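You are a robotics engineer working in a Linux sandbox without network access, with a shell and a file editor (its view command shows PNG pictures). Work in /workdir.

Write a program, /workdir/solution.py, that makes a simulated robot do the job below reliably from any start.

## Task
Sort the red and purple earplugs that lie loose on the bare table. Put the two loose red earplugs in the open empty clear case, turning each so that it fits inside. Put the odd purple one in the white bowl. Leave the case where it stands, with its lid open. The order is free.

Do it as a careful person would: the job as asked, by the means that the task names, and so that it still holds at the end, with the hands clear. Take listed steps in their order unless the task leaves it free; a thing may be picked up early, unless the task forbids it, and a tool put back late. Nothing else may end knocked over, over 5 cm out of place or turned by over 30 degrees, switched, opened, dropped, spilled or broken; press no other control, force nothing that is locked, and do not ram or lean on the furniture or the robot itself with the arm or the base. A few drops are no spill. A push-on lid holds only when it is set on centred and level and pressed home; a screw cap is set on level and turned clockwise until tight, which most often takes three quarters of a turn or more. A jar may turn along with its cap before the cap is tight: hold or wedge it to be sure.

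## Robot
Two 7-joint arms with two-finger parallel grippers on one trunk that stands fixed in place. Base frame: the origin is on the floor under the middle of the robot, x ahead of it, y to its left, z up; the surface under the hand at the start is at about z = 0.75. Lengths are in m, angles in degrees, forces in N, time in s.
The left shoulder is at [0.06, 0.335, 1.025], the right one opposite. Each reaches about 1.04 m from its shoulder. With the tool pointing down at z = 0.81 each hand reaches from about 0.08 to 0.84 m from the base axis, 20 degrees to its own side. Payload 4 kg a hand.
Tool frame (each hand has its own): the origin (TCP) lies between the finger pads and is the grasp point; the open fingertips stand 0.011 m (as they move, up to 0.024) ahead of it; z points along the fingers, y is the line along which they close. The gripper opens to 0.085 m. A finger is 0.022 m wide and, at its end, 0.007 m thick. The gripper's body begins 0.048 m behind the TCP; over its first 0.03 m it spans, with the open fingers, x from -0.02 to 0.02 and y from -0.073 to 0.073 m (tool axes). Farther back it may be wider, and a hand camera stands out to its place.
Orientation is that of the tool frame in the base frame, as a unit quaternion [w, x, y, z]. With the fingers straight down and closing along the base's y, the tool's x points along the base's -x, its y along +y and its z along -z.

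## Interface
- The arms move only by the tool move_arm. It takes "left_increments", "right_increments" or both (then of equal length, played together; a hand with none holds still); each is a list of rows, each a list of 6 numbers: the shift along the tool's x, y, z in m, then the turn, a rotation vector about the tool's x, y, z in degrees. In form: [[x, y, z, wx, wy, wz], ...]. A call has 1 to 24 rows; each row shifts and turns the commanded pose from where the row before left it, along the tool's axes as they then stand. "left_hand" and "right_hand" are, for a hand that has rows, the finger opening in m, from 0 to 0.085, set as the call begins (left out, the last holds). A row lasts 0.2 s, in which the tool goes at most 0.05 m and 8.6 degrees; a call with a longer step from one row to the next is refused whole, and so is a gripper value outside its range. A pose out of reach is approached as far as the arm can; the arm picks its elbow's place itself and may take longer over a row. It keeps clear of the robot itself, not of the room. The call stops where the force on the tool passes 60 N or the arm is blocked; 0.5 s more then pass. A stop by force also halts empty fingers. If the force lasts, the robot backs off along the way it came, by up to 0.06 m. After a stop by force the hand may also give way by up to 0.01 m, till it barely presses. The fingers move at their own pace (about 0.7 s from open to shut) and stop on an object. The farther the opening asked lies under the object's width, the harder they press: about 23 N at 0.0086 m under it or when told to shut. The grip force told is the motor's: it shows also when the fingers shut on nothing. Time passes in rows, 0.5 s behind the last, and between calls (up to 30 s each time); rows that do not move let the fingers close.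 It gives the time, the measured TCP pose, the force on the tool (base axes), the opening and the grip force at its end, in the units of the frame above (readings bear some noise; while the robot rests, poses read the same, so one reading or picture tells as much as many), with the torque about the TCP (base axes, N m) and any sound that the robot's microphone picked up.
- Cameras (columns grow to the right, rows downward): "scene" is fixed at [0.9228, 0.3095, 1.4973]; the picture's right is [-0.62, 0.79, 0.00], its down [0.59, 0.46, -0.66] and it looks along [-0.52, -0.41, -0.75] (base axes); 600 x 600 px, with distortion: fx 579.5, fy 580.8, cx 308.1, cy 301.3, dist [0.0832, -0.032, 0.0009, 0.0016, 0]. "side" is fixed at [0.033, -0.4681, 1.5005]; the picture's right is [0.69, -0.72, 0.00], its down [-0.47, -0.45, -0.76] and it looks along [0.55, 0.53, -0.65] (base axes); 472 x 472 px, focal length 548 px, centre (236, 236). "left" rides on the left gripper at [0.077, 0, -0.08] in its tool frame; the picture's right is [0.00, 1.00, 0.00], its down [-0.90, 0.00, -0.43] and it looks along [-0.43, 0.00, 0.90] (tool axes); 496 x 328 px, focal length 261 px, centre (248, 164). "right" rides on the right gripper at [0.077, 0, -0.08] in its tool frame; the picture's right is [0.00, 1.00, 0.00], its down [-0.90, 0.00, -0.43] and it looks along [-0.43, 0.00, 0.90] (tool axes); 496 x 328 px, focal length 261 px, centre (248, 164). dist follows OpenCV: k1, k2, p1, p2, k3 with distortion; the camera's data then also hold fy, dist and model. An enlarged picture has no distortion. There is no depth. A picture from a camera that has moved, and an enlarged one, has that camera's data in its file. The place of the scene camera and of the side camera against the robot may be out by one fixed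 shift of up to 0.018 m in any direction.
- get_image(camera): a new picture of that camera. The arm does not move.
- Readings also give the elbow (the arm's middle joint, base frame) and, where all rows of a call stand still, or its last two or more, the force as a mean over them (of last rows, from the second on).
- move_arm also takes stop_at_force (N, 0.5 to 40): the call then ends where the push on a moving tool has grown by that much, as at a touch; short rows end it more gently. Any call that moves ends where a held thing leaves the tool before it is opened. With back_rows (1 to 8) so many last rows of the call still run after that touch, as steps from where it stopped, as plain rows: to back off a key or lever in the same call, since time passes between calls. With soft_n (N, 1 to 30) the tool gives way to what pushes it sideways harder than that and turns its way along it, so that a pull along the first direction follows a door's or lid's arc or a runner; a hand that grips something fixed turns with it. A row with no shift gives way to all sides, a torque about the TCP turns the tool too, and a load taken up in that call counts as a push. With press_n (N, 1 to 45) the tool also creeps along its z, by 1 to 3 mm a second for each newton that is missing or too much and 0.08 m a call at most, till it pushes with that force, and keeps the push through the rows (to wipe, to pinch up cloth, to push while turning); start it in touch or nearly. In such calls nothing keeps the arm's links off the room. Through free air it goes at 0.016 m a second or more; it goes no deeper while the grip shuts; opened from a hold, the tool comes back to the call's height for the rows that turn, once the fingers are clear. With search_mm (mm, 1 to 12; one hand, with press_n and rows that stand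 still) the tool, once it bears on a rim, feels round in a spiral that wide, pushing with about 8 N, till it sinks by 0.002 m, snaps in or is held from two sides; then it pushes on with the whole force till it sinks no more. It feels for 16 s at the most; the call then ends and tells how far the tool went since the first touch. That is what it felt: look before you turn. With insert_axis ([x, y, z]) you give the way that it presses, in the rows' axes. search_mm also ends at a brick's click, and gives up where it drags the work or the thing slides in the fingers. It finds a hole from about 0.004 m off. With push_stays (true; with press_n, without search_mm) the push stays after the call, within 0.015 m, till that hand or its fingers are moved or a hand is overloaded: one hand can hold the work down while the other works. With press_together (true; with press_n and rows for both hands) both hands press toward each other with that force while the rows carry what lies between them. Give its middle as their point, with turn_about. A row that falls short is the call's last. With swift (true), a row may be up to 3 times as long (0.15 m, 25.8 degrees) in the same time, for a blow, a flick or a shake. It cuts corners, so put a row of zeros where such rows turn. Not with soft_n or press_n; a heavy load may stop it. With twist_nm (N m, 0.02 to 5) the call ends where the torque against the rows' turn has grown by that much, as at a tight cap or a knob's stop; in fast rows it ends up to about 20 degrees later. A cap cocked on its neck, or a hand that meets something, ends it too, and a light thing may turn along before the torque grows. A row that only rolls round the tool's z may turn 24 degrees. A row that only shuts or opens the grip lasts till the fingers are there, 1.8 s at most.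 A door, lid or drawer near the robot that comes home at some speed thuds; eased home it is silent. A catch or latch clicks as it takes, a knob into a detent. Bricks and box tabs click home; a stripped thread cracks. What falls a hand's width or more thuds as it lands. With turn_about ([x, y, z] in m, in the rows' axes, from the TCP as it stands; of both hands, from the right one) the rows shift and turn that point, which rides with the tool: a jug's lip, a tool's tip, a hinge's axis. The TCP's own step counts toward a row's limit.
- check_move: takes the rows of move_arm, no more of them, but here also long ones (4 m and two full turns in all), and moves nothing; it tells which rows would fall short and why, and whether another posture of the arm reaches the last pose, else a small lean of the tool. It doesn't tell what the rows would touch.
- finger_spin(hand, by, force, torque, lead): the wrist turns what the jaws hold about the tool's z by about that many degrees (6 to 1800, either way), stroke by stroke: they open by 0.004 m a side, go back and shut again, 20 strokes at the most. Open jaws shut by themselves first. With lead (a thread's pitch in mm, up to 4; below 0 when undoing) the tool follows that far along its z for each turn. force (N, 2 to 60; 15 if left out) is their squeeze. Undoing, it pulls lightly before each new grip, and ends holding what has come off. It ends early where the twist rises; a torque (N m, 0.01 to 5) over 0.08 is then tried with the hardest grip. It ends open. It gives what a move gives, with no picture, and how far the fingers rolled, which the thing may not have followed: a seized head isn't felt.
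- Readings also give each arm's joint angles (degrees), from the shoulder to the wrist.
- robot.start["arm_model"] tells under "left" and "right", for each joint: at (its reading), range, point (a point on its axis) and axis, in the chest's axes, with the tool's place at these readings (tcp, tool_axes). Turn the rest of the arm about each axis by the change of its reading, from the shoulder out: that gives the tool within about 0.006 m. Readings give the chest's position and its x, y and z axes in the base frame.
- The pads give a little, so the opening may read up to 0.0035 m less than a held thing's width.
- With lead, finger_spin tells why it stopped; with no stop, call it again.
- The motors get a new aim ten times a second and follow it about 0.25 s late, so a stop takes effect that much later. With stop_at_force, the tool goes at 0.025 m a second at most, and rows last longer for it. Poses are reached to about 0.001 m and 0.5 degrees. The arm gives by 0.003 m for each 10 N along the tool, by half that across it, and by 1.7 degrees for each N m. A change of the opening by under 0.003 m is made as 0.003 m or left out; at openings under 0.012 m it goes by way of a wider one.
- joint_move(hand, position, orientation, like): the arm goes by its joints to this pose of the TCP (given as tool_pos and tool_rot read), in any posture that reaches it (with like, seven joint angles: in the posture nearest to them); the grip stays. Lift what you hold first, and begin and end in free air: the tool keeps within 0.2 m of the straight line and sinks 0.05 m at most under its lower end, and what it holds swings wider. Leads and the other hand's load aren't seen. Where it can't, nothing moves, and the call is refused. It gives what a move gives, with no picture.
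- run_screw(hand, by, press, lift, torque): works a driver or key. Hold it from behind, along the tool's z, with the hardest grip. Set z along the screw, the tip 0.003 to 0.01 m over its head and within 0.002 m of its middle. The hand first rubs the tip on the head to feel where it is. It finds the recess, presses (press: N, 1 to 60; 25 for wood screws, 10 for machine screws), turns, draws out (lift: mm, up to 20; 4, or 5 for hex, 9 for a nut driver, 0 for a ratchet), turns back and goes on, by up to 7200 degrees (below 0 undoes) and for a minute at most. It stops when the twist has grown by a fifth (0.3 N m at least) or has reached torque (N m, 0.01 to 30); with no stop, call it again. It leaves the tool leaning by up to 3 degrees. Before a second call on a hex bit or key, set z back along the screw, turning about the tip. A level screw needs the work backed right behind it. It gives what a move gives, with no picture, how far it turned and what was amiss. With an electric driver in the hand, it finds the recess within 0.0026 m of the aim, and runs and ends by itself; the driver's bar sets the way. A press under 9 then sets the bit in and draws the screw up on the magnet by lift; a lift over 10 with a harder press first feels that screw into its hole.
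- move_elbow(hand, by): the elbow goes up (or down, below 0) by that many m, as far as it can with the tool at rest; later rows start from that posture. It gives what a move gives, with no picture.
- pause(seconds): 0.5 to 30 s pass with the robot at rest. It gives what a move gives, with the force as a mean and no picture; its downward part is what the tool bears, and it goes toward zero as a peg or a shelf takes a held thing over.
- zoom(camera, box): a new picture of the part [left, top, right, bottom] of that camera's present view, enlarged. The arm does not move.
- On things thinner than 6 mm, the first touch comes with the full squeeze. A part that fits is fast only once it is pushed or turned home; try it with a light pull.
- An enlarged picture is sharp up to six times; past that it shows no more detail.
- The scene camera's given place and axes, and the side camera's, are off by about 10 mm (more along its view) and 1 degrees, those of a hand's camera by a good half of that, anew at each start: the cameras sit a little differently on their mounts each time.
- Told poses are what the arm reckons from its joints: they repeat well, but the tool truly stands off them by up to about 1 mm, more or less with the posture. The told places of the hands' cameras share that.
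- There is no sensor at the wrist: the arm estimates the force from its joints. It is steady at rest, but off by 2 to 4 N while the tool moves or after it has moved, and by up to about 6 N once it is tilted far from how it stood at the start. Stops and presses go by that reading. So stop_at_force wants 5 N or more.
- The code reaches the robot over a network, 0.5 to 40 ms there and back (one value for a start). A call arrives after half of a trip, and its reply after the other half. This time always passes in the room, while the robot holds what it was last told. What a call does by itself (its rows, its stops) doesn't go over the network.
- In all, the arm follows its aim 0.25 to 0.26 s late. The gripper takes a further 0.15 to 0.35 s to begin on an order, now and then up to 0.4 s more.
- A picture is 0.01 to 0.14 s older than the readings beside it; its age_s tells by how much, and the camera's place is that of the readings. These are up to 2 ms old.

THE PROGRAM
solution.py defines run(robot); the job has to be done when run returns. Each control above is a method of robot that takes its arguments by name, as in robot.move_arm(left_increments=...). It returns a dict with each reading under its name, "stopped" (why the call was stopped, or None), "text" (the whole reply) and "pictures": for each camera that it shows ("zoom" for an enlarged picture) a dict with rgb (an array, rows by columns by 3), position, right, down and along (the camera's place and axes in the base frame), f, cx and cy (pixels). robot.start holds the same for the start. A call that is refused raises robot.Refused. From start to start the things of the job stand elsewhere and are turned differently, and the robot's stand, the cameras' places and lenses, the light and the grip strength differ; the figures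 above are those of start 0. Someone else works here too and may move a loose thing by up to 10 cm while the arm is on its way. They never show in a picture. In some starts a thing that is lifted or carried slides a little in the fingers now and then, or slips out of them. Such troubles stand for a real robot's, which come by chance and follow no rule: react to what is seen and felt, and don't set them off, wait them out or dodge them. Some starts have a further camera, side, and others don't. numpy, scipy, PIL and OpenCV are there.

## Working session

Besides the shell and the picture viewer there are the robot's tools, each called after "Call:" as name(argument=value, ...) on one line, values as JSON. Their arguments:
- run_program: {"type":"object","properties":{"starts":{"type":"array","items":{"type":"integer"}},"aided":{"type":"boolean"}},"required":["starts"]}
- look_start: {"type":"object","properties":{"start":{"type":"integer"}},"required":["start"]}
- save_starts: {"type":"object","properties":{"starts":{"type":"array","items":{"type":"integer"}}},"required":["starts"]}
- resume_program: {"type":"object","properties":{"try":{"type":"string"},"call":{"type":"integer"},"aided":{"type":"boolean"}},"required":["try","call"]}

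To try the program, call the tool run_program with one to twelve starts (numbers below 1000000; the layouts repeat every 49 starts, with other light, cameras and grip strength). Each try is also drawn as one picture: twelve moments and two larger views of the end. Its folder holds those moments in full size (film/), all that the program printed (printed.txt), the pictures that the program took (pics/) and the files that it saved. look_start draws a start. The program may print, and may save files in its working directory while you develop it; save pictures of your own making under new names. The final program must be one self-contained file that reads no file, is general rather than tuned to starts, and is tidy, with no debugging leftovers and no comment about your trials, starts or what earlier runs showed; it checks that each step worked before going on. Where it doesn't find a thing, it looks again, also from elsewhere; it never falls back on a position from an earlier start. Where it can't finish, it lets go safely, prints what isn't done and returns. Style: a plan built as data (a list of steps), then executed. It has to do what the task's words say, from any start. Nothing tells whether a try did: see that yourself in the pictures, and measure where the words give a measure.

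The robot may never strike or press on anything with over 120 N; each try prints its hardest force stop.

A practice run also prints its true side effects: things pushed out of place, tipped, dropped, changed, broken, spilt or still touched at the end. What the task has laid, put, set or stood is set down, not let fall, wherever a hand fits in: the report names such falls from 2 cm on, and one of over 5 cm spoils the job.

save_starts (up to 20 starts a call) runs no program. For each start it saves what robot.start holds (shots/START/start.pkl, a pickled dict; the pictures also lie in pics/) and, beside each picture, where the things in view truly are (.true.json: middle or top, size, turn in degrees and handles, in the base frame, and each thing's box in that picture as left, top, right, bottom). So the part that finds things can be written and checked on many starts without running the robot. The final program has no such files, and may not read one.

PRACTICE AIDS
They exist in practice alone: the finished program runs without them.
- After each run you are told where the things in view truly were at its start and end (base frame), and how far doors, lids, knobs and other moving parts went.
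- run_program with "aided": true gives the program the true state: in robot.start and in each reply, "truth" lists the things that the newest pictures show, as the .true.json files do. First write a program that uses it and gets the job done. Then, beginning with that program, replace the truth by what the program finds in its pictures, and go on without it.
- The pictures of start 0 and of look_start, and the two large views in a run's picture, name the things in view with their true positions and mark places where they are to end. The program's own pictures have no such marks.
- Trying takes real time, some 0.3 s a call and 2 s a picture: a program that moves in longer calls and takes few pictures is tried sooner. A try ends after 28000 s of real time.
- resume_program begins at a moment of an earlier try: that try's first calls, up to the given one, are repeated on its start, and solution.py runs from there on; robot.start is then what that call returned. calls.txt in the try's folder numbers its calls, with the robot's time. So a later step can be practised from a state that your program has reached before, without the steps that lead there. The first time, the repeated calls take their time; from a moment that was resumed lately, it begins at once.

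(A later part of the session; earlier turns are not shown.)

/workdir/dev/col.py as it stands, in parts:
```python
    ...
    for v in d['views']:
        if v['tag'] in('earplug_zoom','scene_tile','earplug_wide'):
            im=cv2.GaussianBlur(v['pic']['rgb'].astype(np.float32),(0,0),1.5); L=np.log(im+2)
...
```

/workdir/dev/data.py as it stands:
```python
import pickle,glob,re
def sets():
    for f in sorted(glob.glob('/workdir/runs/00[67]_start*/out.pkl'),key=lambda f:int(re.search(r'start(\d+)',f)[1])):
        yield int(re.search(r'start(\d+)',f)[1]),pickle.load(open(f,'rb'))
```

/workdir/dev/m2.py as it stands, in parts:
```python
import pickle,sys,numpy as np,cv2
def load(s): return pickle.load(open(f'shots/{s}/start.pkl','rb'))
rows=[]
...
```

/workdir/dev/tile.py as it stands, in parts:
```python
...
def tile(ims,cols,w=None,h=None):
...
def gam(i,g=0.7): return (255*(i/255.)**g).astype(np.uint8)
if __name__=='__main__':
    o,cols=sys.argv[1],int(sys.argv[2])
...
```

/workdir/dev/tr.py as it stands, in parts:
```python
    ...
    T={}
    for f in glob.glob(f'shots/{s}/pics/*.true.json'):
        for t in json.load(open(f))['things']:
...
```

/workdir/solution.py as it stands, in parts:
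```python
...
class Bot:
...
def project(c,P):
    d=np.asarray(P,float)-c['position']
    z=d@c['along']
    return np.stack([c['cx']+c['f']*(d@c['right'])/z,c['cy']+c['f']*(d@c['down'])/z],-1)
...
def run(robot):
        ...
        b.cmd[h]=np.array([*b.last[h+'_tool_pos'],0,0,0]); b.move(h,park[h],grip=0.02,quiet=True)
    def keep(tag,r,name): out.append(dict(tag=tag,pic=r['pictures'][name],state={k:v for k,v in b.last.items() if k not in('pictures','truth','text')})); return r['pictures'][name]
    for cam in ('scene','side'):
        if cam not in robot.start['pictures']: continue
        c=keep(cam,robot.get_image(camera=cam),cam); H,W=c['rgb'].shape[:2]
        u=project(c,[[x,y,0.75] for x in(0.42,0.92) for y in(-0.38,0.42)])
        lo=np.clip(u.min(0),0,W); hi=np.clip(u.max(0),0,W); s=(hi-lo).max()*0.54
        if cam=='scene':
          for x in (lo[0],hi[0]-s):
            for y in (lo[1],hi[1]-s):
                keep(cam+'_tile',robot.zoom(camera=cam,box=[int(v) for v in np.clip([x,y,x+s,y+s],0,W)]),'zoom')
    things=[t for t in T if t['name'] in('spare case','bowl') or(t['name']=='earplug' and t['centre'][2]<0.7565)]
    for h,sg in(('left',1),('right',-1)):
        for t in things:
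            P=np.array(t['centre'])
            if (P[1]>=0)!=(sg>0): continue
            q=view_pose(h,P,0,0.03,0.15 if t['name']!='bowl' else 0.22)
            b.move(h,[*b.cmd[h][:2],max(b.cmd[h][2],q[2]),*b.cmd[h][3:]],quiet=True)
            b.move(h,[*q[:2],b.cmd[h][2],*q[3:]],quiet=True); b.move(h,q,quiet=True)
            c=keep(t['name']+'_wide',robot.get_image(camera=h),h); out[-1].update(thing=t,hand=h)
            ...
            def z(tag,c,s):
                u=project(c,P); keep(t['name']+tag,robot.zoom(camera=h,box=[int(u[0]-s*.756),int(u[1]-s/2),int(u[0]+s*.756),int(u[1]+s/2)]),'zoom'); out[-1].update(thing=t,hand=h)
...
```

View /workdir/dev/a.png

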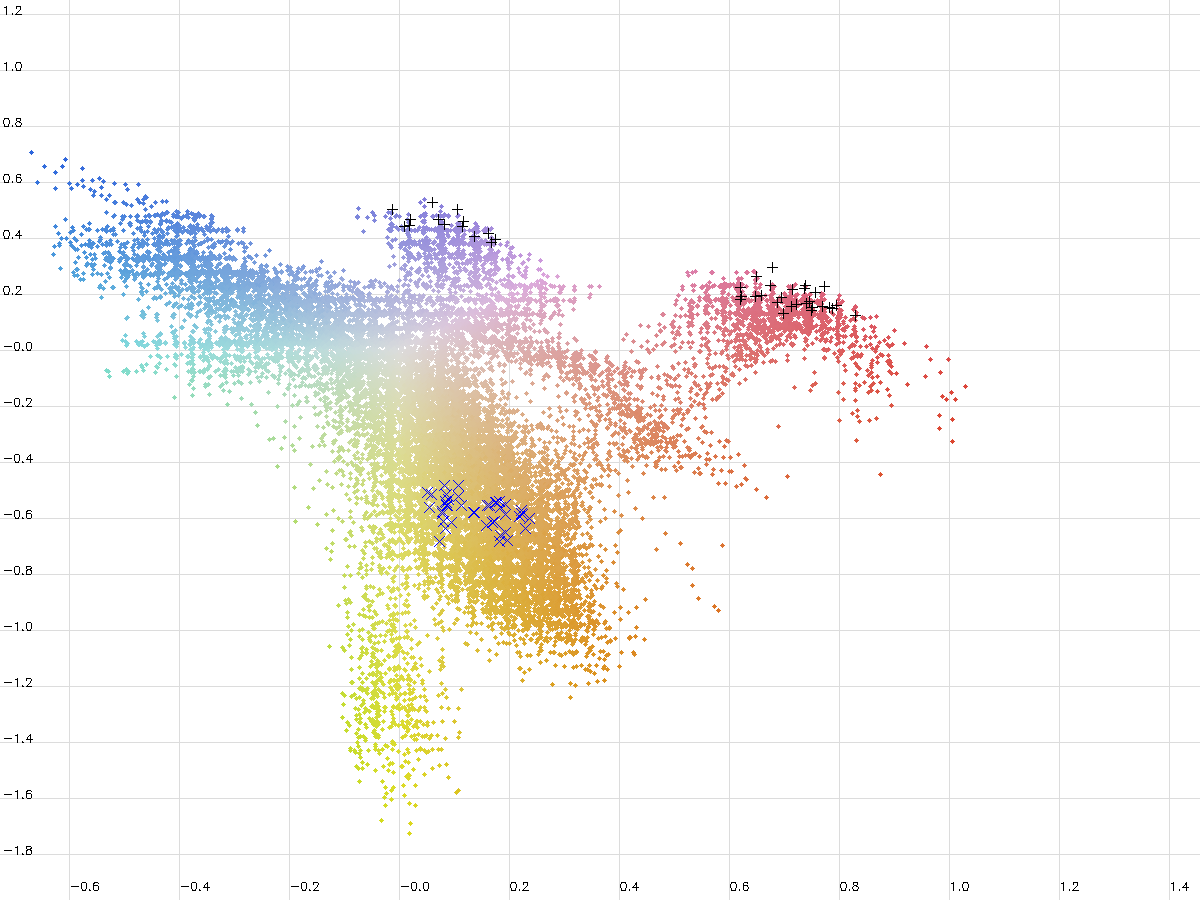

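```bash
cd /workdir
cat > dev/p1_see.py <<'E'
"""Sort the loose earplugs: the two red ones into the open clear case, the purple one into the white bowl.

The fixed cameras give a rough map of the table. The hand cameras, whose mounts are calibrated on an
earplug, give the exact places just before each grip and each release. Lengths are in m, angles in degrees.
"""
from dataclasses import dataclass
from functools import cached_property
from itertools import product

import cv2
import numpy as np
from scipy import ndimage, optimize
from scipy.spatial.transform import Rotation

TABLE = 0.75
WORK_AREA = ((0.30, -0.55), (1.00, 0.55))

PLUG_RADIUS = 0.0055
PLUG_PROFILE = ((-0.0117, 0.0054), (-0.004, 0.0055), (0.003, 0.0050), (0.007, 0.0043),
                (0.0095, 0.0031), (0.011, 0.0016), (0.0117, 0.0))  # (along the axis, radius)

CASE_FLOOR = TABLE + 0.0015
CASE_RIM = TABLE + 0.0107
CASE_HALF = 0.0165  # from the middle to the centre line of the rim
CASE_WALL = 0.0015
CASE_CORNER = 0.0068
CASE_HINGE = 0.018
LID_OPEN = 145.0

BOWL_RADIUS = 0.059
BOWL_RIM = TABLE + 0.046
BOWL_FLOOR = TABLE + 0.005


# ---------------------------------------------------------------- geometry

def heading(angle):
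    return np.array([np.cos(np.radians(angle)), np.sin(np.radians(angle))])


def bearing(vector):
    return float(np.degrees(np.arctan2(vector[1], vector[0])))


def wrap(angle, period=360.0):
    return (angle + period / 2) % period - period / 2


def gap(a, b):
    """Distance between two points, seen from above."""
    return float(np.hypot(a[0] - b[0], a[1] - b[1]))


def turn(yaw, pitch=0.0):
    return Rotation.from_euler("ZY", [yaw, -pitch], degrees=True).as_matrix()


def circle(radius, count):
    return radius * heading(np.arange(count) * 360.0 / count).T


def at_height(xy, z):
    xy = np.asarray(xy, float)[..., :2]
    return np.concatenate([xy, np.full(xy.shape[:-1] + (1,), z)], axis=-1)


def rounded_square(half, corner):
    """Points round a square with rounded corners, and their outward normals."""
    flat = half - corner
    bends = heading(np.array([15.0, 45.0, 75.0])).T
    points = np.vstack([[[half, y] for y in np.linspace(-flat, flat, 7)], flat + corner * bends])
    normals = np.vstack([[[1.0, 0.0]] * 7, bends])
    quarters = [turn(angle)[:2, :2].T for angle in (0, 90, 180, 270)]
    return np.vstack([points @ q for q in quarters]), np.vstack([normals @ q for q in quarters])


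RIM_POINTS, RIM_NORMALS = rounded_square(CASE_HALF, CASE_CORNER)
PLUG_POINTS = np.array([[x, *yz] for x, radius in PLUG_PROFILE for yz in circle(radius, 20)])
OUTLINE_NORMALS = circle(1.0, 48)


@dataclass
class Plug:
    colour: str
    centre: np.ndarray
    yaw: float
    pitch: float = 0.0
    bare: float = 1.0  # share of its surroundings that is bare table
    size: float = 1.0  # its area in the picture, in plugs

    @property
    def axis(self):
        return turn(self.yaw, self.pitch)[:, 0]

    def points(self):
        return self.centre + PLUG_POINTS @ turn(self.yaw, self.pitch).T


@dataclass
class Case:
    """The open case; yaw points from its middle to the hinge."""
    centre: np.ndarray
    yaw: float
    score: float = 0.0

    def world(self, local):
        return local @ turn(self.yaw).T + at_height(self.centre, 0.0)

    def local(self, points):
        return (points - at_height(self.centre, 0.0)) @ turn(self.yaw)

    def rim(self, outward=0.0):
        return self.world(at_height(RIM_POINTS + outward * RIM_NORMALS, CASE_RIM))

    def lid(self, outward=0.0):
        x, y = (RIM_POINTS + outward * RIM_NORMALS).T
        run, rise = heading(180.0 - LID_OPEN)
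        reach = CASE_HINGE - x
        return self.world(np.column_stack([CASE_HINGE + run * reach, y, CASE_RIM - 0.0007 + rise * reach]))


# ---------------------------------------------------------------- seeing

class View:
    """A picture together with the camera that took it."""

    def __init__(self, picture):
        self.rgb = picture.get("rgb")
        self.position = np.array(picture["position"], float)
        self.axes = np.array([picture["right"], picture["down"], picture["along"]], float)
        self.focal = np.array([picture["f"], picture.get("fy", picture["f"])], float)
        self.middle = np.array([picture["cx"], picture["cy"]], float) - 0.5
        self.distortion = np.array(picture.get("dist", np.zeros(5)), float)

    def project(self, points):
        local = (np.asarray(points, float) - self.position) @ self.axes.T
        plane = local[..., :2] / np.maximum(local[..., 2:], 1e-3)
        if self.distortion.any():
            k1, k2, p1, p2, k3 = self.distortion
            x, y = plane[..., 0], plane[..., 1]
            r2 = np.minimum(x * x + y * y, 1.0)
            swell = 1 + r2 * (k1 + r2 * (k2 + r2 * k3))
            plane = np.stack([x * swell + 2 * p1 * x * y + p2 * (r2 + 2 * x * x),
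                              y * swell + p1 * (r2 + 2 * y * y) + 2 * p2 * x * y], axis=-1)
        return plane * self.focal + self.middle

    def rays(self, pixels):
        plane = (np.asarray(pixels, float).reshape(-1, 2) - self.middle) / self.focal
        if self.distortion.any():
            plane = cv2.undistortPoints(plane[:, None], np.eye(3), self.distortion)[:, 0]
        return at_height(plane, 1.0) @ self.axes

    def ground(self, pixels, z):
        """Where the rays through these pixels meet the level z."""
        rays = self.rays(pixels)
        return self.position + rays * (z - self.position[2]) / np.minimum(rays[:, 2:], -1e-3)

    def pixel_size(self, point):
        return float((np.asarray(point) - self.position) @ self.axes[2]) / self.focal[0]

    def sees(self, points, margin=0.0):
        pixels = self.project(points)
        return np.all((pixels >= margin) & (pixels <= np.array(self.rgb.shape[1::-1]) - 1 - margin), axis=-1)

    def sample(self, image, points):
        """Values of an image of this view at points in space; NaN outside the picture."""
        pixels = self.project(points)
        return ndimage.map_coordinates(image, [pixels[..., 1], pixels[..., 0]], order=1, cval=np.nan)

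    @cached_property
    def smooth(self):
        return cv2.GaussianBlur(self.rgb.astype(np.float32), (0, 0), 0.8)

    @cached_property
    def chroma(self):
        """log(R/G) and log(B/G), which shade and exposure leave nearly unchanged."""
        log = np.log(self.smooth + 2.0)
        return log[..., 0] - log[..., 1], log[..., 2] - log[..., 1]

    @cached_property
    def wood(self):
        """1 where the picture shows the yellow table top."""
        red, blue = self.chroma
        return ((blue < -0.3) & (red > -0.1) & (red < 0.45) & (self.smooth[..., 1] > 12)).astype(np.float32)

    def paint(self, colour):
        """Masks of the sure core and of the whole extent of things in this earplug colour."""
        red, blue = self.chroma
        if colour == "red":
            tint = red + 0.35 * blue
            core, extent = (tint > 0.52) & (blue > -0.15), (tint > 0.36) & (blue > -0.6)
        else:
            tint = blue + 0.9 * red
            core = (tint > 0.3) & (blue > 0.26) & (red < 0.3) & (red > -0.15)
            extent = (tint > 0.15) & (blue > -0.2) & (red < 0.45) & (red > -0.15)
        lit = self.smooth.max(axis=2)
        return core & (lit > 14), extent & (lit > 6)

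    def blobs(self, colour):
        """Pixel lists of the connected patches in this colour."""
        core, extent = self.paint(colour)
        extent = cv2.morphologyEx(extent.astype(np.uint8), cv2.MORPH_OPEN, np.ones((3, 3), np.uint8))
        labels, _ = ndimage.label(extent)
        found = []
        for label, box in enumerate(ndimage.find_objects(labels), 1):
            patch = labels[box] == label
            if (patch & core[box]).sum() >= max(4, 0.12 * patch.sum()):
                rows, columns = np.nonzero(ndimage.binary_fill_holes(patch))
                found.append(np.column_stack([columns + box[1].start, rows + box[0].start]))
        return found


def table_grid(low, high, step, z):
    x, y = np.meshgrid(np.arange(low[0], high[0], step), np.arange(low[1], high[1], step))
    return at_height(np.stack([x, y], axis=-1), z)


def in_work_area(point):
    low, high = WORK_AREA
    return low[0] < point[0] < high[0] and low[1] < point[1] < high[1]


def best_peaks(score, count, spacing):
    peaks = np.argwhere((score == ndimage.maximum_filter(score, spacing)) & (score > 0))
    return [tuple(peak) for peak in peaks[np.argsort(-score[tuple(peaks.T)])[:count]]]


def rough_plug(view, pixels, colour, z):
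    """A patch read as one plug whose axis lies at the level z."""
    spots = view.ground(pixels, z)
    centre = spots.mean(axis=0)
    spread = np.cov(spots[:, :2].T)
    plug = Plug(colour, centre, bearing(np.linalg.eigh(spread)[1][:, 1]))
    outline = cv2.convexHull(view.project(plug.points()).astype(np.float32))
    plug.size = len(pixels) / max(cv2.contourArea(outline), 1.0)
    around = view.sample(view.wood, at_height(centre[:2] + np.vstack([circle(r, 24) for r in (0.02, 0.026)]), z))
    plug.bare = float(np.nanmean(around)) if np.isfinite(around).any() else 0.0
    return plug


def find_plugs(view, colour, z=TABLE + PLUG_RADIUS):
    """Every patch of this colour in the work area that could be a plug, with its pixels."""
    found = [(rough_plug(view, pixels, colour, z), pixels) for pixels in view.blobs(colour)]
    return [(plug, pixels) for plug, pixels in found if in_work_area(plug.centre) and 0.25 < plug.size < 2.6]


def outline_of(view, pixels):
    """Up to about 80 points on the edge of a patch, less those on the picture's border."""
    mask = np.zeros(view.rgb.shape[:2], np.uint8)
    mask[pixels[:, 1], pixels[:, 0]] = 1
    edge = np.vstack(cv2.findContours(mask, cv2.RETR_EXTERNAL, cv2.CHAIN_APPROX_NONE)[0])[:, 0]
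    edge = edge[::max(1, len(edge) // 80)]
    return edge[np.all((edge > 0) & (edge < np.array(mask.shape[::-1]) - 1), axis=1)].astype(float)


def outline_misfit(view, edge, plugs):
    """Signed distances in mm of edge points from the joint outline of the plugs."""
    distances = []
    for plug in plugs:
        support = (view.project(plug.points()) @ OUTLINE_NORMALS.T).max(axis=0)
        distances.append((edge @ OUTLINE_NORMALS.T - support).max(axis=1) + 0.5)
    return np.min(distances, axis=0) * view.pixel_size(plugs[0].centre) * 1000


def fit_plugs(sightings, guesses, lying=True):
    """Fit the plug shape to (view, pixels) sightings; height and pitch are fitted too unless lying.

    Returns the plugs and the mean misfit of their outline in mm.
    """
    edges = [(view, outline_of(view, pixels)) for view, pixels in sightings]
    free = 3 if lying else 5

    def shaped(values, flips):
        steps = np.pad(values.reshape(len(guesses), free), ((0, 0), (0, 5 - free)))
        return [Plug(g.colour, g.centre + s[[0, 1, 3]] / 1000, g.yaw + flip + 5 * s[2], 5 * s[4], g.bare, g.size)
                for g, s, flip in zip(guesses, steps, flips)]

    def misfit(values, flips):
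        plugs = shaped(values, flips)
        return np.concatenate([outline_misfit(view, edge, plugs) for view, edge in edges] + [0.03 * values])

    start = np.full(free * len(guesses), 0.01)
    fits = [(optimize.least_squares(misfit, start, args=(flips,), loss="soft_l1", f_scale=0.3, x_scale=100.0,
                                    max_nfev=30), flips) for flips in product((0, 180), repeat=len(guesses))]
    fit, flips = min(fits, key=lambda pair: pair[0].cost)
    return shaped(fit.x, flips), float(np.abs(fit.fun).mean())


def find_bowl(view, low, high):
    """Middle of the best round, bowl-sized patch of white, and how well it fits (0 to 1)."""
    step = 0.002
    grid = table_grid(np.subtract(low, 0.08), np.add(high, 0.08), step, BOWL_RIM)
    red, blue = view.chroma
    white = (np.abs(red + 0.05) < 0.22) & (np.abs(blue - 0.03) < 0.3) & (view.smooth[..., 1] > 20)
    white = np.nan_to_num(view.sample(white.astype(np.float32), grid))
    wood = np.nan_to_num(view.sample(view.wood, grid))
    radius = step * np.hypot(*np.mgrid[-40:41, -40:41])

    def share(image, inner, outer):
        band = ((radius >= inner) & (radius < outer)).astype(np.float32)
        return cv2.filter2D(image, -1, band / band.sum(), borderType=cv2.BORDER_CONSTANT)

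    score = (share(white, 0.0, BOWL_RADIUS - 0.01) * share(white, BOWL_RADIUS - 0.01, BOWL_RADIUS)
             * share(wood, BOWL_RADIUS + 0.001, BOWL_RADIUS + 0.011))
    peak = np.unravel_index(score.argmax(), score.shape)
    return at_height(grid[peak], BOWL_FLOOR), float(score[peak])


def rim_image(view, point):
    """Blueness of the picture, in which the clear plastic's edges stand out from the wood."""
    blur = max(0.0004 / view.pixel_size(point), 0.3)
    return cv2.GaussianBlur(np.minimum(view.chroma[1], 0.15), (0, 0), blur)


def ridge(view, image, ring, width):
    """How much bluer the picture is on a ring than on both sides of it; NaN outside the picture."""
    inner, on, outer = view.sample(image, np.stack([ring(-width), ring(0.0), ring(width)]))
    return np.clip(on - 0.5 * (inner + outer) - 0.25 * np.abs(inner - outer), -0.05, 0.3)


def case_score(view, image, case, width, lid_weight):
    rim, lid = (np.nan_to_num(ridge(view, image, ring, width)) for ring in (case.rim, case.lid))
    weakest_side = rim.reshape(4, -1).mean(axis=1).min()
    return float((0.75 * rim.mean() + 0.25 * weakest_side + lid_weight * lid.mean()) / (1 + lid_weight))


def fit_case(view, guess, lid_weight=0.15, image=None):
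    """Move a guess onto the nearest rim in the picture."""
    image = rim_image(view, guess.centre) if image is None else image
    narrow = max(0.0017, 1.6 * view.pixel_size(guess.centre))

    def moved(values):
        return Case(guess.centre + [values[0] / 1000, values[1] / 1000, 0.0], guess.yaw + 3 * values[2])

    fit = optimize.minimize(lambda values: -case_score(view, image, moved(values), narrow, lid_weight),
                            np.zeros(3), method="Nelder-Mead",
                            options={"initial_simplex": np.vstack([np.zeros(3), np.eye(3)]),
                                     "xatol": 0.05, "fatol": 1e-4})
    case = moved(fit.x)
    case.score = -fit.fun
    return case


def find_cases(view, low, high, count=6):
    """Open cases in this part of the table, the likeliest first."""
    step = 0.001
    grid = table_grid(np.subtract(low, 0.025), np.add(high, 0.025), step, CASE_RIM)
    visible = grid[view.sees(grid)]
    if len(visible) < 2500:
        return []
    grid = table_grid(visible.min(axis=0), visible.max(axis=0), step, CASE_RIM)
    image = rim_image(view, visible.mean(axis=0))
    flat = np.nan_to_num(view.sample(image, grid), nan=0.15)
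    lines = np.minimum(cv2.morphologyEx(flat, cv2.MORPH_TOPHAT, np.ones((7, 7), np.uint8)), 0.3)
    yaws = np.arange(0.0, 90.0, 7.5)
    scores = []
    for yaw in yaws:
        kernel = np.zeros((61, 61), np.float32)
        for outward, weight in ((0.0, 1.0), (0.004, -0.6), (-0.007, -0.4)):
            cells = np.round(Case(np.zeros(3), yaw).rim(outward)[:, :2] / step).astype(int) + 30
            np.add.at(kernel, (cells[:, 1], cells[:, 0]), weight / len(cells))
        scores.append(cv2.filter2D(lines, -1, cv2.GaussianBlur(kernel, (0, 0), 0.8)))
    scores = np.array(scores)
    cases = []
    for peak in best_peaks(scores.max(axis=0), count, 11):
        yaw = yaws[scores[(slice(None), *peak)].argmax()]
        for side in (0, 90, 180, 270):
            case = fit_case(view, Case(grid[peak], yaw + side), 1.0, image)
            around = view.sample(view.wood, case.rim(0.012))
            case.score *= min(1.0, float(np.nan_to_num(around, nan=0.5).mean()) / 0.5)
            cases.append(case)
    return sorted(cases, key=lambda case: -case.score)
E
cat > dev/t1.py <<'E'
import sys,time,json,glob; sys.path.insert(0,'dev')
from data import *; from p1_see import *
np.set_printoptions(suppress=True,precision=1)
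def truth(s):
    T={}
    for f in glob.glob(f'shots/{s}/pics/*.true.json'):
        for t in json.load(open(f))['things']: T[(t['name'],tuple(t['centre']))]=t
    return list(T.values())
def report(s,views,T):
    case=[t for t in T if t['name']=='spare case'][0]; bowl=[t for t in T if t['name']=='bowl'][0]
    plugs=[t['centre'] for t in T if t['name']=='earplug' and t['centre'][2]<0.7565]
    t0=time.time(); o=f'{s:2d} '
    for col in('red','purple'):
        for v in views:
          for p,_ in find_plugs(v,col):
            e=min(gap(p.centre,q) for q in plugs)
            o+=f"{col[0] if e<0.04 else col[0].upper()+'!'}({p.size:.1f},{p.bare:.1f}) "
    c,sc=max((find_bowl(v,*WORK_AREA) for v in views),key=lambda x:x[1]); o+=f"| bowl {gap(c,bowl['centre'])*1000:.0f} {sc:.2f} | case "
    cs=sorted([c for v in views for c in find_cases(v,*WORK_AREA)],key=lambda c:-c.score)
    b=cs[0]; o+=f"{gap(b.centre,case['centre'])*1000:.0f} {wrap(b.yaw-case['yaw']-90):.0f} {b.score:.3f}"
    alt=[c for c in cs if abs(wrap(c.yaw-b.yaw))>30 and gap(c.centre,b.centre)<0.06]; far=[c for c in cs if gap(c.centre,b.centre)>0.06]
    o+=f" alt {alt[0].score if alt else 0:.3f} far {far[0].score if far else 0:.3f} t{time.time()-t0:.1f}"
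    print(o)
if __name__=='__main__':
  if sys.argv[1]=='tiles':
    for s,d in sets(): report(s,[View(v['pic']) for v in d['views'] if v['tag']=='scene_tile'],d['truth'])
  else:
    for s in range(30): report(s,[View(pickle.load(open(f'shots/{s}/start.pkl','rb'))['pictures'][sys.argv[1]])],truth(s))
E
python3 dev/t1.py scene; python3 dev/t1.py tiles
```

```text
 0 r(1.1,1.0) r(1.1,1.0) p(1.1,1.0) | bowl 9 0.73 | case 14 2 0.040 alt 0.016 far 0.027 t4.4
 1 R!(1.3,1.0) r(1.2,1.0) p(1.2,0.7) | bowl 72 0.50 | case 36 -177 0.022 alt 0.022 far 0.008 t4.3
 2 r(1.2,1.0) r(1.1,1.0) p(1.3,0.7) | bowl 14 0.71 | case 12 1 0.040 alt 0.028 far 0.000 t4.4
 3 r(1.2,1.0) r(1.1,0.8) p(1.1,1.0) | bowl 17 0.58 | case 541 78 0.004 alt 0.004 far 0.000 t4.0
 4 r(1.1,1.0) r(1.1,1.0) p(1.0,1.0) | bowl 45 0.67 | case 36 1 0.044 alt 0.026 far 0.001 t4.2
 5 R!(1.2,1.0) r(1.2,1.0) p(1.2,0.9) | bowl 35 0.95 | case 31 0 0.050 alt 0.029 far 0.000 t4.2
 6 r(1.2,1.0) r(1.2,1.0) p(1.2,0.7) | bowl 21 0.80 | case 19 2 0.056 alt 0.029 far 0.005 t4.1
 7 r(1.2,1.0) r(1.1,0.9) p(1.1,0.8) | bowl 12 0.62 | case 14 -1 0.031 alt 0.022 far 0.015 t4.2
 8 r(1.3,1.0) r(1.3,1.0) p(1.3,0.9) | bowl 21 0.62 | case 12 1 0.037 alt 0.027 far 0.003 t3.6
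 9 r(1.1,1.0) r(1.1,1.0) p(1.1,1.0) | bowl 11 0.73 | case 11 0 0.052 alt 0.020 far 0.007 t4.0
10 R!(1.1,1.0) R!(1.3,1.0) P!(1.2,1.0) | bowl 42 0.70 | case 40 -0 0.035 alt 0.028 far 0.015 t4.0
11 r(1.2,1.0) r(1.1,1.0) p(1.3,1.0) | bowl 14 0.83 | case 10 1 0.031 alt 0.025 far 0.005 t3.8
12 r(1.0,1.0) r(1.1,1.0) p(1.2,1.0) | bowl 25 0.70 | case 22 1 0.050 alt 0.024 far 0.001 t3.7
13 r(1.1,1.0) r(1.3,1.0) p(1.1,1.0) | bowl 14 0.92 | case 13 1 0.056 alt 0.019 far 0.019 t3.7
14 r(1.0,1.0) r(1.1,1.0) p(1.1,1.0) | bowl 13 0.69 | case 13 -2 0.037 alt 0.017 far 0.000 t3.7
15 r(1.0,1.0) r(1.2,1.0) p(1.1,1.0) | bowl 30 0.81 | case 30 -0 0.045 alt 0.025 far 0.002 t3.5
16 r(0.9,1.0) r(1.0,1.0) p(1.1,0.9) P!(1.6,0.0) | bowl 29 0.70 | case 28 2 0.020 alt 0.010 far 0.004 t3.3
17 r(1.0,1.0) r(1.1,1.0) p(0.9,1.0) | bowl 17 0.83 | case 14 -1 0.041 alt 0.021 far 0.002 t3.8
18 r(1.2,1.0) r(0.9,1.0) p(1.1,1.0) | bowl 12 0.74 | case 13 2 0.028 alt 0.024 far 0.001 t3.5
19 r(1.1,1.0) r(1.1,1.0) p(1.1,1.0) | bowl 27 0.87 | case 25 -0 0.041 alt 0.018 far 0.000 t3.5
20 r(1.0,1.0) r(1.1,1.0) p(1.1,1.0) | bowl 4 0.61 | case 8 1 0.029 alt 0.020 far 0.006 t3.8
21 r(1.1,1.0) r(1.1,1.0) p(1.2,1.0) | bowl 7 0.57 | case 10 2 0.026 alt 0.017 far 0.024 t3.7
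22 r(1.1,1.0) r(1.2,1.0) p(1.2,1.0) | bowl 35 0.65 | case 30 1 0.039 alt 0.026 far 0.008 t3.7
23 r(1.1,1.0) r(1.1,1.0) p(1.2,1.0) | bowl 13 0.66 | case 15 1 0.046 alt 0.024 far 0.000 t3.9
24 r(1.2,1.0) r(1.1,1.0) p(1.2,0.9) | bowl 26 0.59 | case 19 -1 0.034 alt 0.026 far 0.020 t3.9
25 r(1.0,1.0) r(1.0,1.0) p(1.0,1.0) | bowl 32 0.95 | case 30 -1 0.044 alt 0.026 far 0.004 t3.8
26 r(1.0,1.0) r(1.0,1.0) p(1.1,1.0) | bowl 22 0.74 | case 17 1 0.019 alt 0.018 far 0.003 t4.2
27 R!(1.2,1.0) R!(1.2,1.0) P!(1.3,0.5) | bowl 52 0.81 | case 44 -1 0.063 alt 0.031 far 0.005 t3.2
28 r(1.1,1.0) r(1.1,0.8) p(1.2,1.0) | bowl 17 0.63 | case 22 1 0.019 alt 0.013 far 0.015 t4.3
29 r(1.2,1.0) r(1.1,1.0) p(1.2,1.0) | bowl 29 0.91 | case 20 2 0.058 alt 0.033 far 0.000 t3.7
 1 r(1.3,1.0) R!(1.3,1.0) r(1.3,1.0) p(1.3,0.6) p(1.3,0.6) P!(1.0,0.5) P!(1.0,0.5) | bowl 69 0.54 | case 35 -179 0.049 alt 0.049 far 0.025 t11.7
 2 r(1.2,1.0) r(1.2,1.0) r(1.2,1.0) r(1.2,1.0) r(1.2,1.0) p(1.2,0.7) p(1.2,0.7) | bowl 14 0.82 | case 11 0 0.086 alt 0.050 far 0.007 t12.8
 3 r(1.2,0.8) r(1.3,1.0) p(1.2,1.0) p(1.2,1.0) | bowl 14 0.63 | case 9 -2 0.028 alt 0.018 far 0.012 t12.0
 4 r(1.2,1.0) r(1.2,1.0) r(1.2,1.0) r(1.2,1.0) r(1.2,1.0) r(1.2,1.0) p(1.1,1.0) p(1.1,1.0) | bowl 44 0.70 | case 36 1 0.064 alt 0.042 far 0.002 t13.1
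 5 R!(1.2,1.0) R!(1.2,1.0) r(1.2,1.0) r(1.2,1.0) p(1.2,0.9) p(1.2,1.0) | bowl 35 0.92 | case 31 0 0.149 alt 0.083 far 0.002 t11.8
 6 r(1.2,1.0) r(1.0,1.0) r(0.7,1.0) r(0.6,1.0) r(1.2,1.0) p(1.2,0.7) | bowl 21 0.82 | case 18 1 0.159 alt 0.088 far 0.010 t12.2
 7 r(1.2,1.0) r(1.2,1.0) r(1.2,0.9) p(1.2,0.8) p(1.2,0.8) | bowl 13 0.67 | case 14 -97 0.018 alt 0.018 far 0.012 t11.1
 9 r(1.1,1.0) r(1.2,1.0) r(1.2,1.0) p(1.2,1.0) | bowl 13 0.88 | case 11 1 0.081 alt 0.048 far 0.012 t10.1
10 R!(1.2,1.0) R!(1.2,1.0) R!(1.3,1.0) R!(1.3,1.0) P!(1.2,1.0) P!(1.2,1.0) | bowl 42 0.80 | case 40 1 0.042 alt 0.030 far 0.011 t10.4
14 r(1.1,1.0) r(1.1,1.0) r(0.8,1.0) r(1.1,1.0) p(1.2,1.0) p(1.2,1.0) | bowl 13 0.74 | case 13 -1 0.065 alt 0.029 far 0.009 t10.1
16 r(1.1,1.0) r(1.1,1.0) r(1.1,1.0) r(1.1,1.0) P!(1.5,0.0) P!(1.5,0.0) p(1.1,0.9) p(1.1,0.9) | bowl 29 0.75 | case 28 1 0.053 alt 0.029 far 0.007 t10.3
18 r(1.2,1.0) r(1.2,1.0) r(1.1,1.0) r(1.1,1.0) p(1.2,1.0) p(1.2,1.0) | bowl 12 0.83 | case 12 2 0.091 alt 0.058 far 0.019 t9.8
21 r(1.2,1.0) r(1.2,1.0) r(1.2,1.0) p(1.2,1.0) | bowl 5 0.65 | case 9 1 0.035 alt 0.019 far 0.026 t10.1
27 R!(1.2,1.0) R!(1.2,1.0) R!(1.2,1.0) R!(1.2,1.0) P!(1.1,0.3) P!(1.2,0.5) P!(1.1,0.2) P!(1.2,0.5) | bowl 54 0.81 | case 44 -1 0.158 alt 0.084 far 0.013 t8.7
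```

```bash
cd /workdir
cat > dev/t2.py <<'E'
import sys,time; sys.path.insert(0,'dev')
from data import *; from p1_see import *; from tile import *
np.set_printoptions(suppress=True,precision=1)
ims=[]
for s,d in sets():
    o=f'{s:2d} '
    for v in d['views']:
        if 'thing' not in v: continue
        V=View(v['pic']); P=np.array(v['thing']['centre']); t0=time.time()
        if v['tag']=='earplug_zoom':
            col,(p,px)=min(((c,x) for c in('red','purple') for x in find_plugs(V,c)),key=lambda x:gap(x[1][0].centre,P))
            (q,),m=fit_plugs([(V,px)],[p]); o+=f"{col[0]}[{gap(q.centre,P)*1000:.0f} {wrap(q.yaw-v['thing']['yaw']):.0f} m{m:.2f} s{p.size:.2f}] "
            im=gam(V.rgb[...,::-1].copy(),0.6); im=cv2.resize(im,None,fx=3,fy=3)
            cv2.polylines(im,[cv2.convexHull((V.project(q.points())*3+1).astype(np.int32))],True,(0,255,0),1)
            for e in outline_of(V,px): cv2.circle(im,tuple((e*3+1).astype(int)),1,(255,255,255),-1)
            c=(V.project(q.centre)*3).astype(int); ims.append(im[max(0,c[1]-125):c[1]+125,c[0]-125:c[0]+125])
        if v['tag']=='bowl_wide':
            c,sc=find_bowl(V,P[:2]-0.16,P[:2]+0.16); o+=f"B[{gap(c,P)*1000:.0f} {sc:.2f}] "
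        if v['tag'].startswith('spare'):
            cs=find_cases(V,P[:2]-0.16,P[:2]+0.16); b=cs[0]
            alt=[c.score for c in cs if abs(wrap(c.yaw-b.yaw))>30 or gap(c.centre,b.centre)>0.01]
            f=fit_case(V,b)
            o+=f"C[{gap(b.centre,P)*1000:.0f} {wrap(f.yaw-v['thing']['yaw']-90):.0f} {b.score:.2f}/{alt[0]:.2f} {f.score:.2f}] "
    print(o)
cv2.imwrite('dev/a.png',tile(ims,9,200,200))
E
python3 dev/t2.py
```

```text
 1 C[4 -0 0.07/0.04 0.08] C[4 -0 0.20/0.10 0.21] C[6 -1 0.18/0.11 0.21] C[5 -0 0.19/0.11 0.22] r[5 0 m0.52 s1.15] p[4 -1 m0.44 s1.14] r[11 2 m0.87 s1.24] B[12 0.82] 
 2 r[7 2 m0.57 s1.19] p[7 3 m0.69 s1.21] r[4 4 m1.16 s1.34] C[4 -0 0.03/0.02 0.03] C[5 -0 0.09/0.08 0.12] C[29 178 0.07/0.06 0.05] C[34 89 0.06/0.06 0.05] B[2 0.59] 
 3 r[11 2 m0.59 s1.20] p[12 0 m0.65 s1.18] r[1 1 m0.82 s1.26] C[1 -0 0.06/0.04 0.07] C[33 -180 0.10/0.09 0.07] C[0 1 0.06/0.05 0.06] C[4 -2 0.09/0.05 0.08] B[2 0.86] 
 4 r[1 -1 m0.40 s1.12] r[0 0 m0.47 s1.13] p[0 0 m0.29 s1.09] C[2 -1 0.08/0.05 0.10] C[2 -1 0.21/0.11 0.23] C[1 -1 0.16/0.10 0.20] C[3 -0 0.17/0.11 0.21] B[2 0.97] 
 5 C[8 0 0.03/0.03 0.04] C[8 -0 0.09/0.07 0.09] C[5 -90 0.10/0.10 0.14] C[38 -170 0.10/0.08 0.08] r[7 2 m1.22 s1.39] p[7 -0 m1.21 s1.38] B[3 0.59] r[4 -4 m0.96 s1.30] 
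 6 C[31 -88 0.04/0.03 0.02] C[31 -178 0.09/0.08 0.12] C[35 100 0.06/0.05 0.03] C[30 173 0.08/0.06 0.09] r[4 -0 m0.34 s1.07] p[4 2 m0.41 s1.11] B[3 0.87] r[2 3 m0.84 s1.27] 
 7 r[6 -1 m0.48 s1.14] p[6 1 m0.51 s1.15] r[4 -2 m0.85 s1.26] C[36 -178 0.05/0.03 0.05] C[6 174 0.06/0.06 0.08] C[31 90 0.06/0.06 0.04] C[33 172 0.09/0.07 0.09] B[3 0.71] 
 9 C[3 0 0.08/0.04 0.09] C[3 0 0.18/0.10 0.18] C[6 -0 0.13/0.10 0.18] C[4 0 0.18/0.09 0.18] r[3 -2 m0.53 s1.16] p[4 1 m0.61 s1.19] r[8 1 m0.39 s1.12] B[8 0.96] 
10 C[6 0 0.06/0.05 0.07] C[4 0 0.09/0.09 0.12] C[4 -1 0.07/0.06 0.12] C[6 0 0.16/0.09 0.18] r[4 -2 m0.72 s1.22] p[4 -4 m0.71 s1.20] B[4 0.88] r[2 -1 m0.58 s1.20] 
14 C[4 -0 0.06/0.05 0.07] C[37 176 0.10/0.10 0.10] C[2 1 0.08/0.06 0.09] C[35 172 0.07/0.05 0.07] r[4 1 m0.73 s1.23] p[4 1 m0.72 s1.23] r[2 1 m0.57 s1.17] B[2 0.85] 
16 r[2 0 m0.34 s1.10] p[1 -0 m0.23 s1.05] r[4 0 m0.39 s1.13] C[4 1 0.09/0.04 0.09] C[4 1 0.20/0.09 0.20] C[4 0 0.12/0.08 0.16] C[4 1 0.19/0.09 0.19] B[4 0.97] 
18 r[2 -1 m0.98 s1.31] p[1 0 m1.17 s1.37] r[4 -1 m1.26 s1.39] C[33 179 0.04/0.02 0.04] C[4 89 0.11/0.09 0.14] C[32 -176 0.09/0.06 0.07] C[33 87 0.09/0.06 0.01] B[6 0.54] 
21 r[3 -1 m0.80 s1.22] r[4 2 m0.78 s1.23] p[4 -1 m0.80 s1.26] C[2 -0 0.07/0.03 0.08] C[2 -1 0.19/0.09 0.19] C[4 -1 0.12/0.09 0.17] C[2 -0 0.18/0.08 0.18] B[3 0.93] 
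27 C[8 1 0.08/0.05 0.08] C[8 1 0.18/0.10 0.19] C[7 1 0.15/0.09 0.18] C[7 1 0.17/0.10 0.19] r[7 -1 m0.46 s1.15] p[7 1 m0.48 s1.14] r[6 -1 m0.32 s1.07] B[6 0.87] 
```

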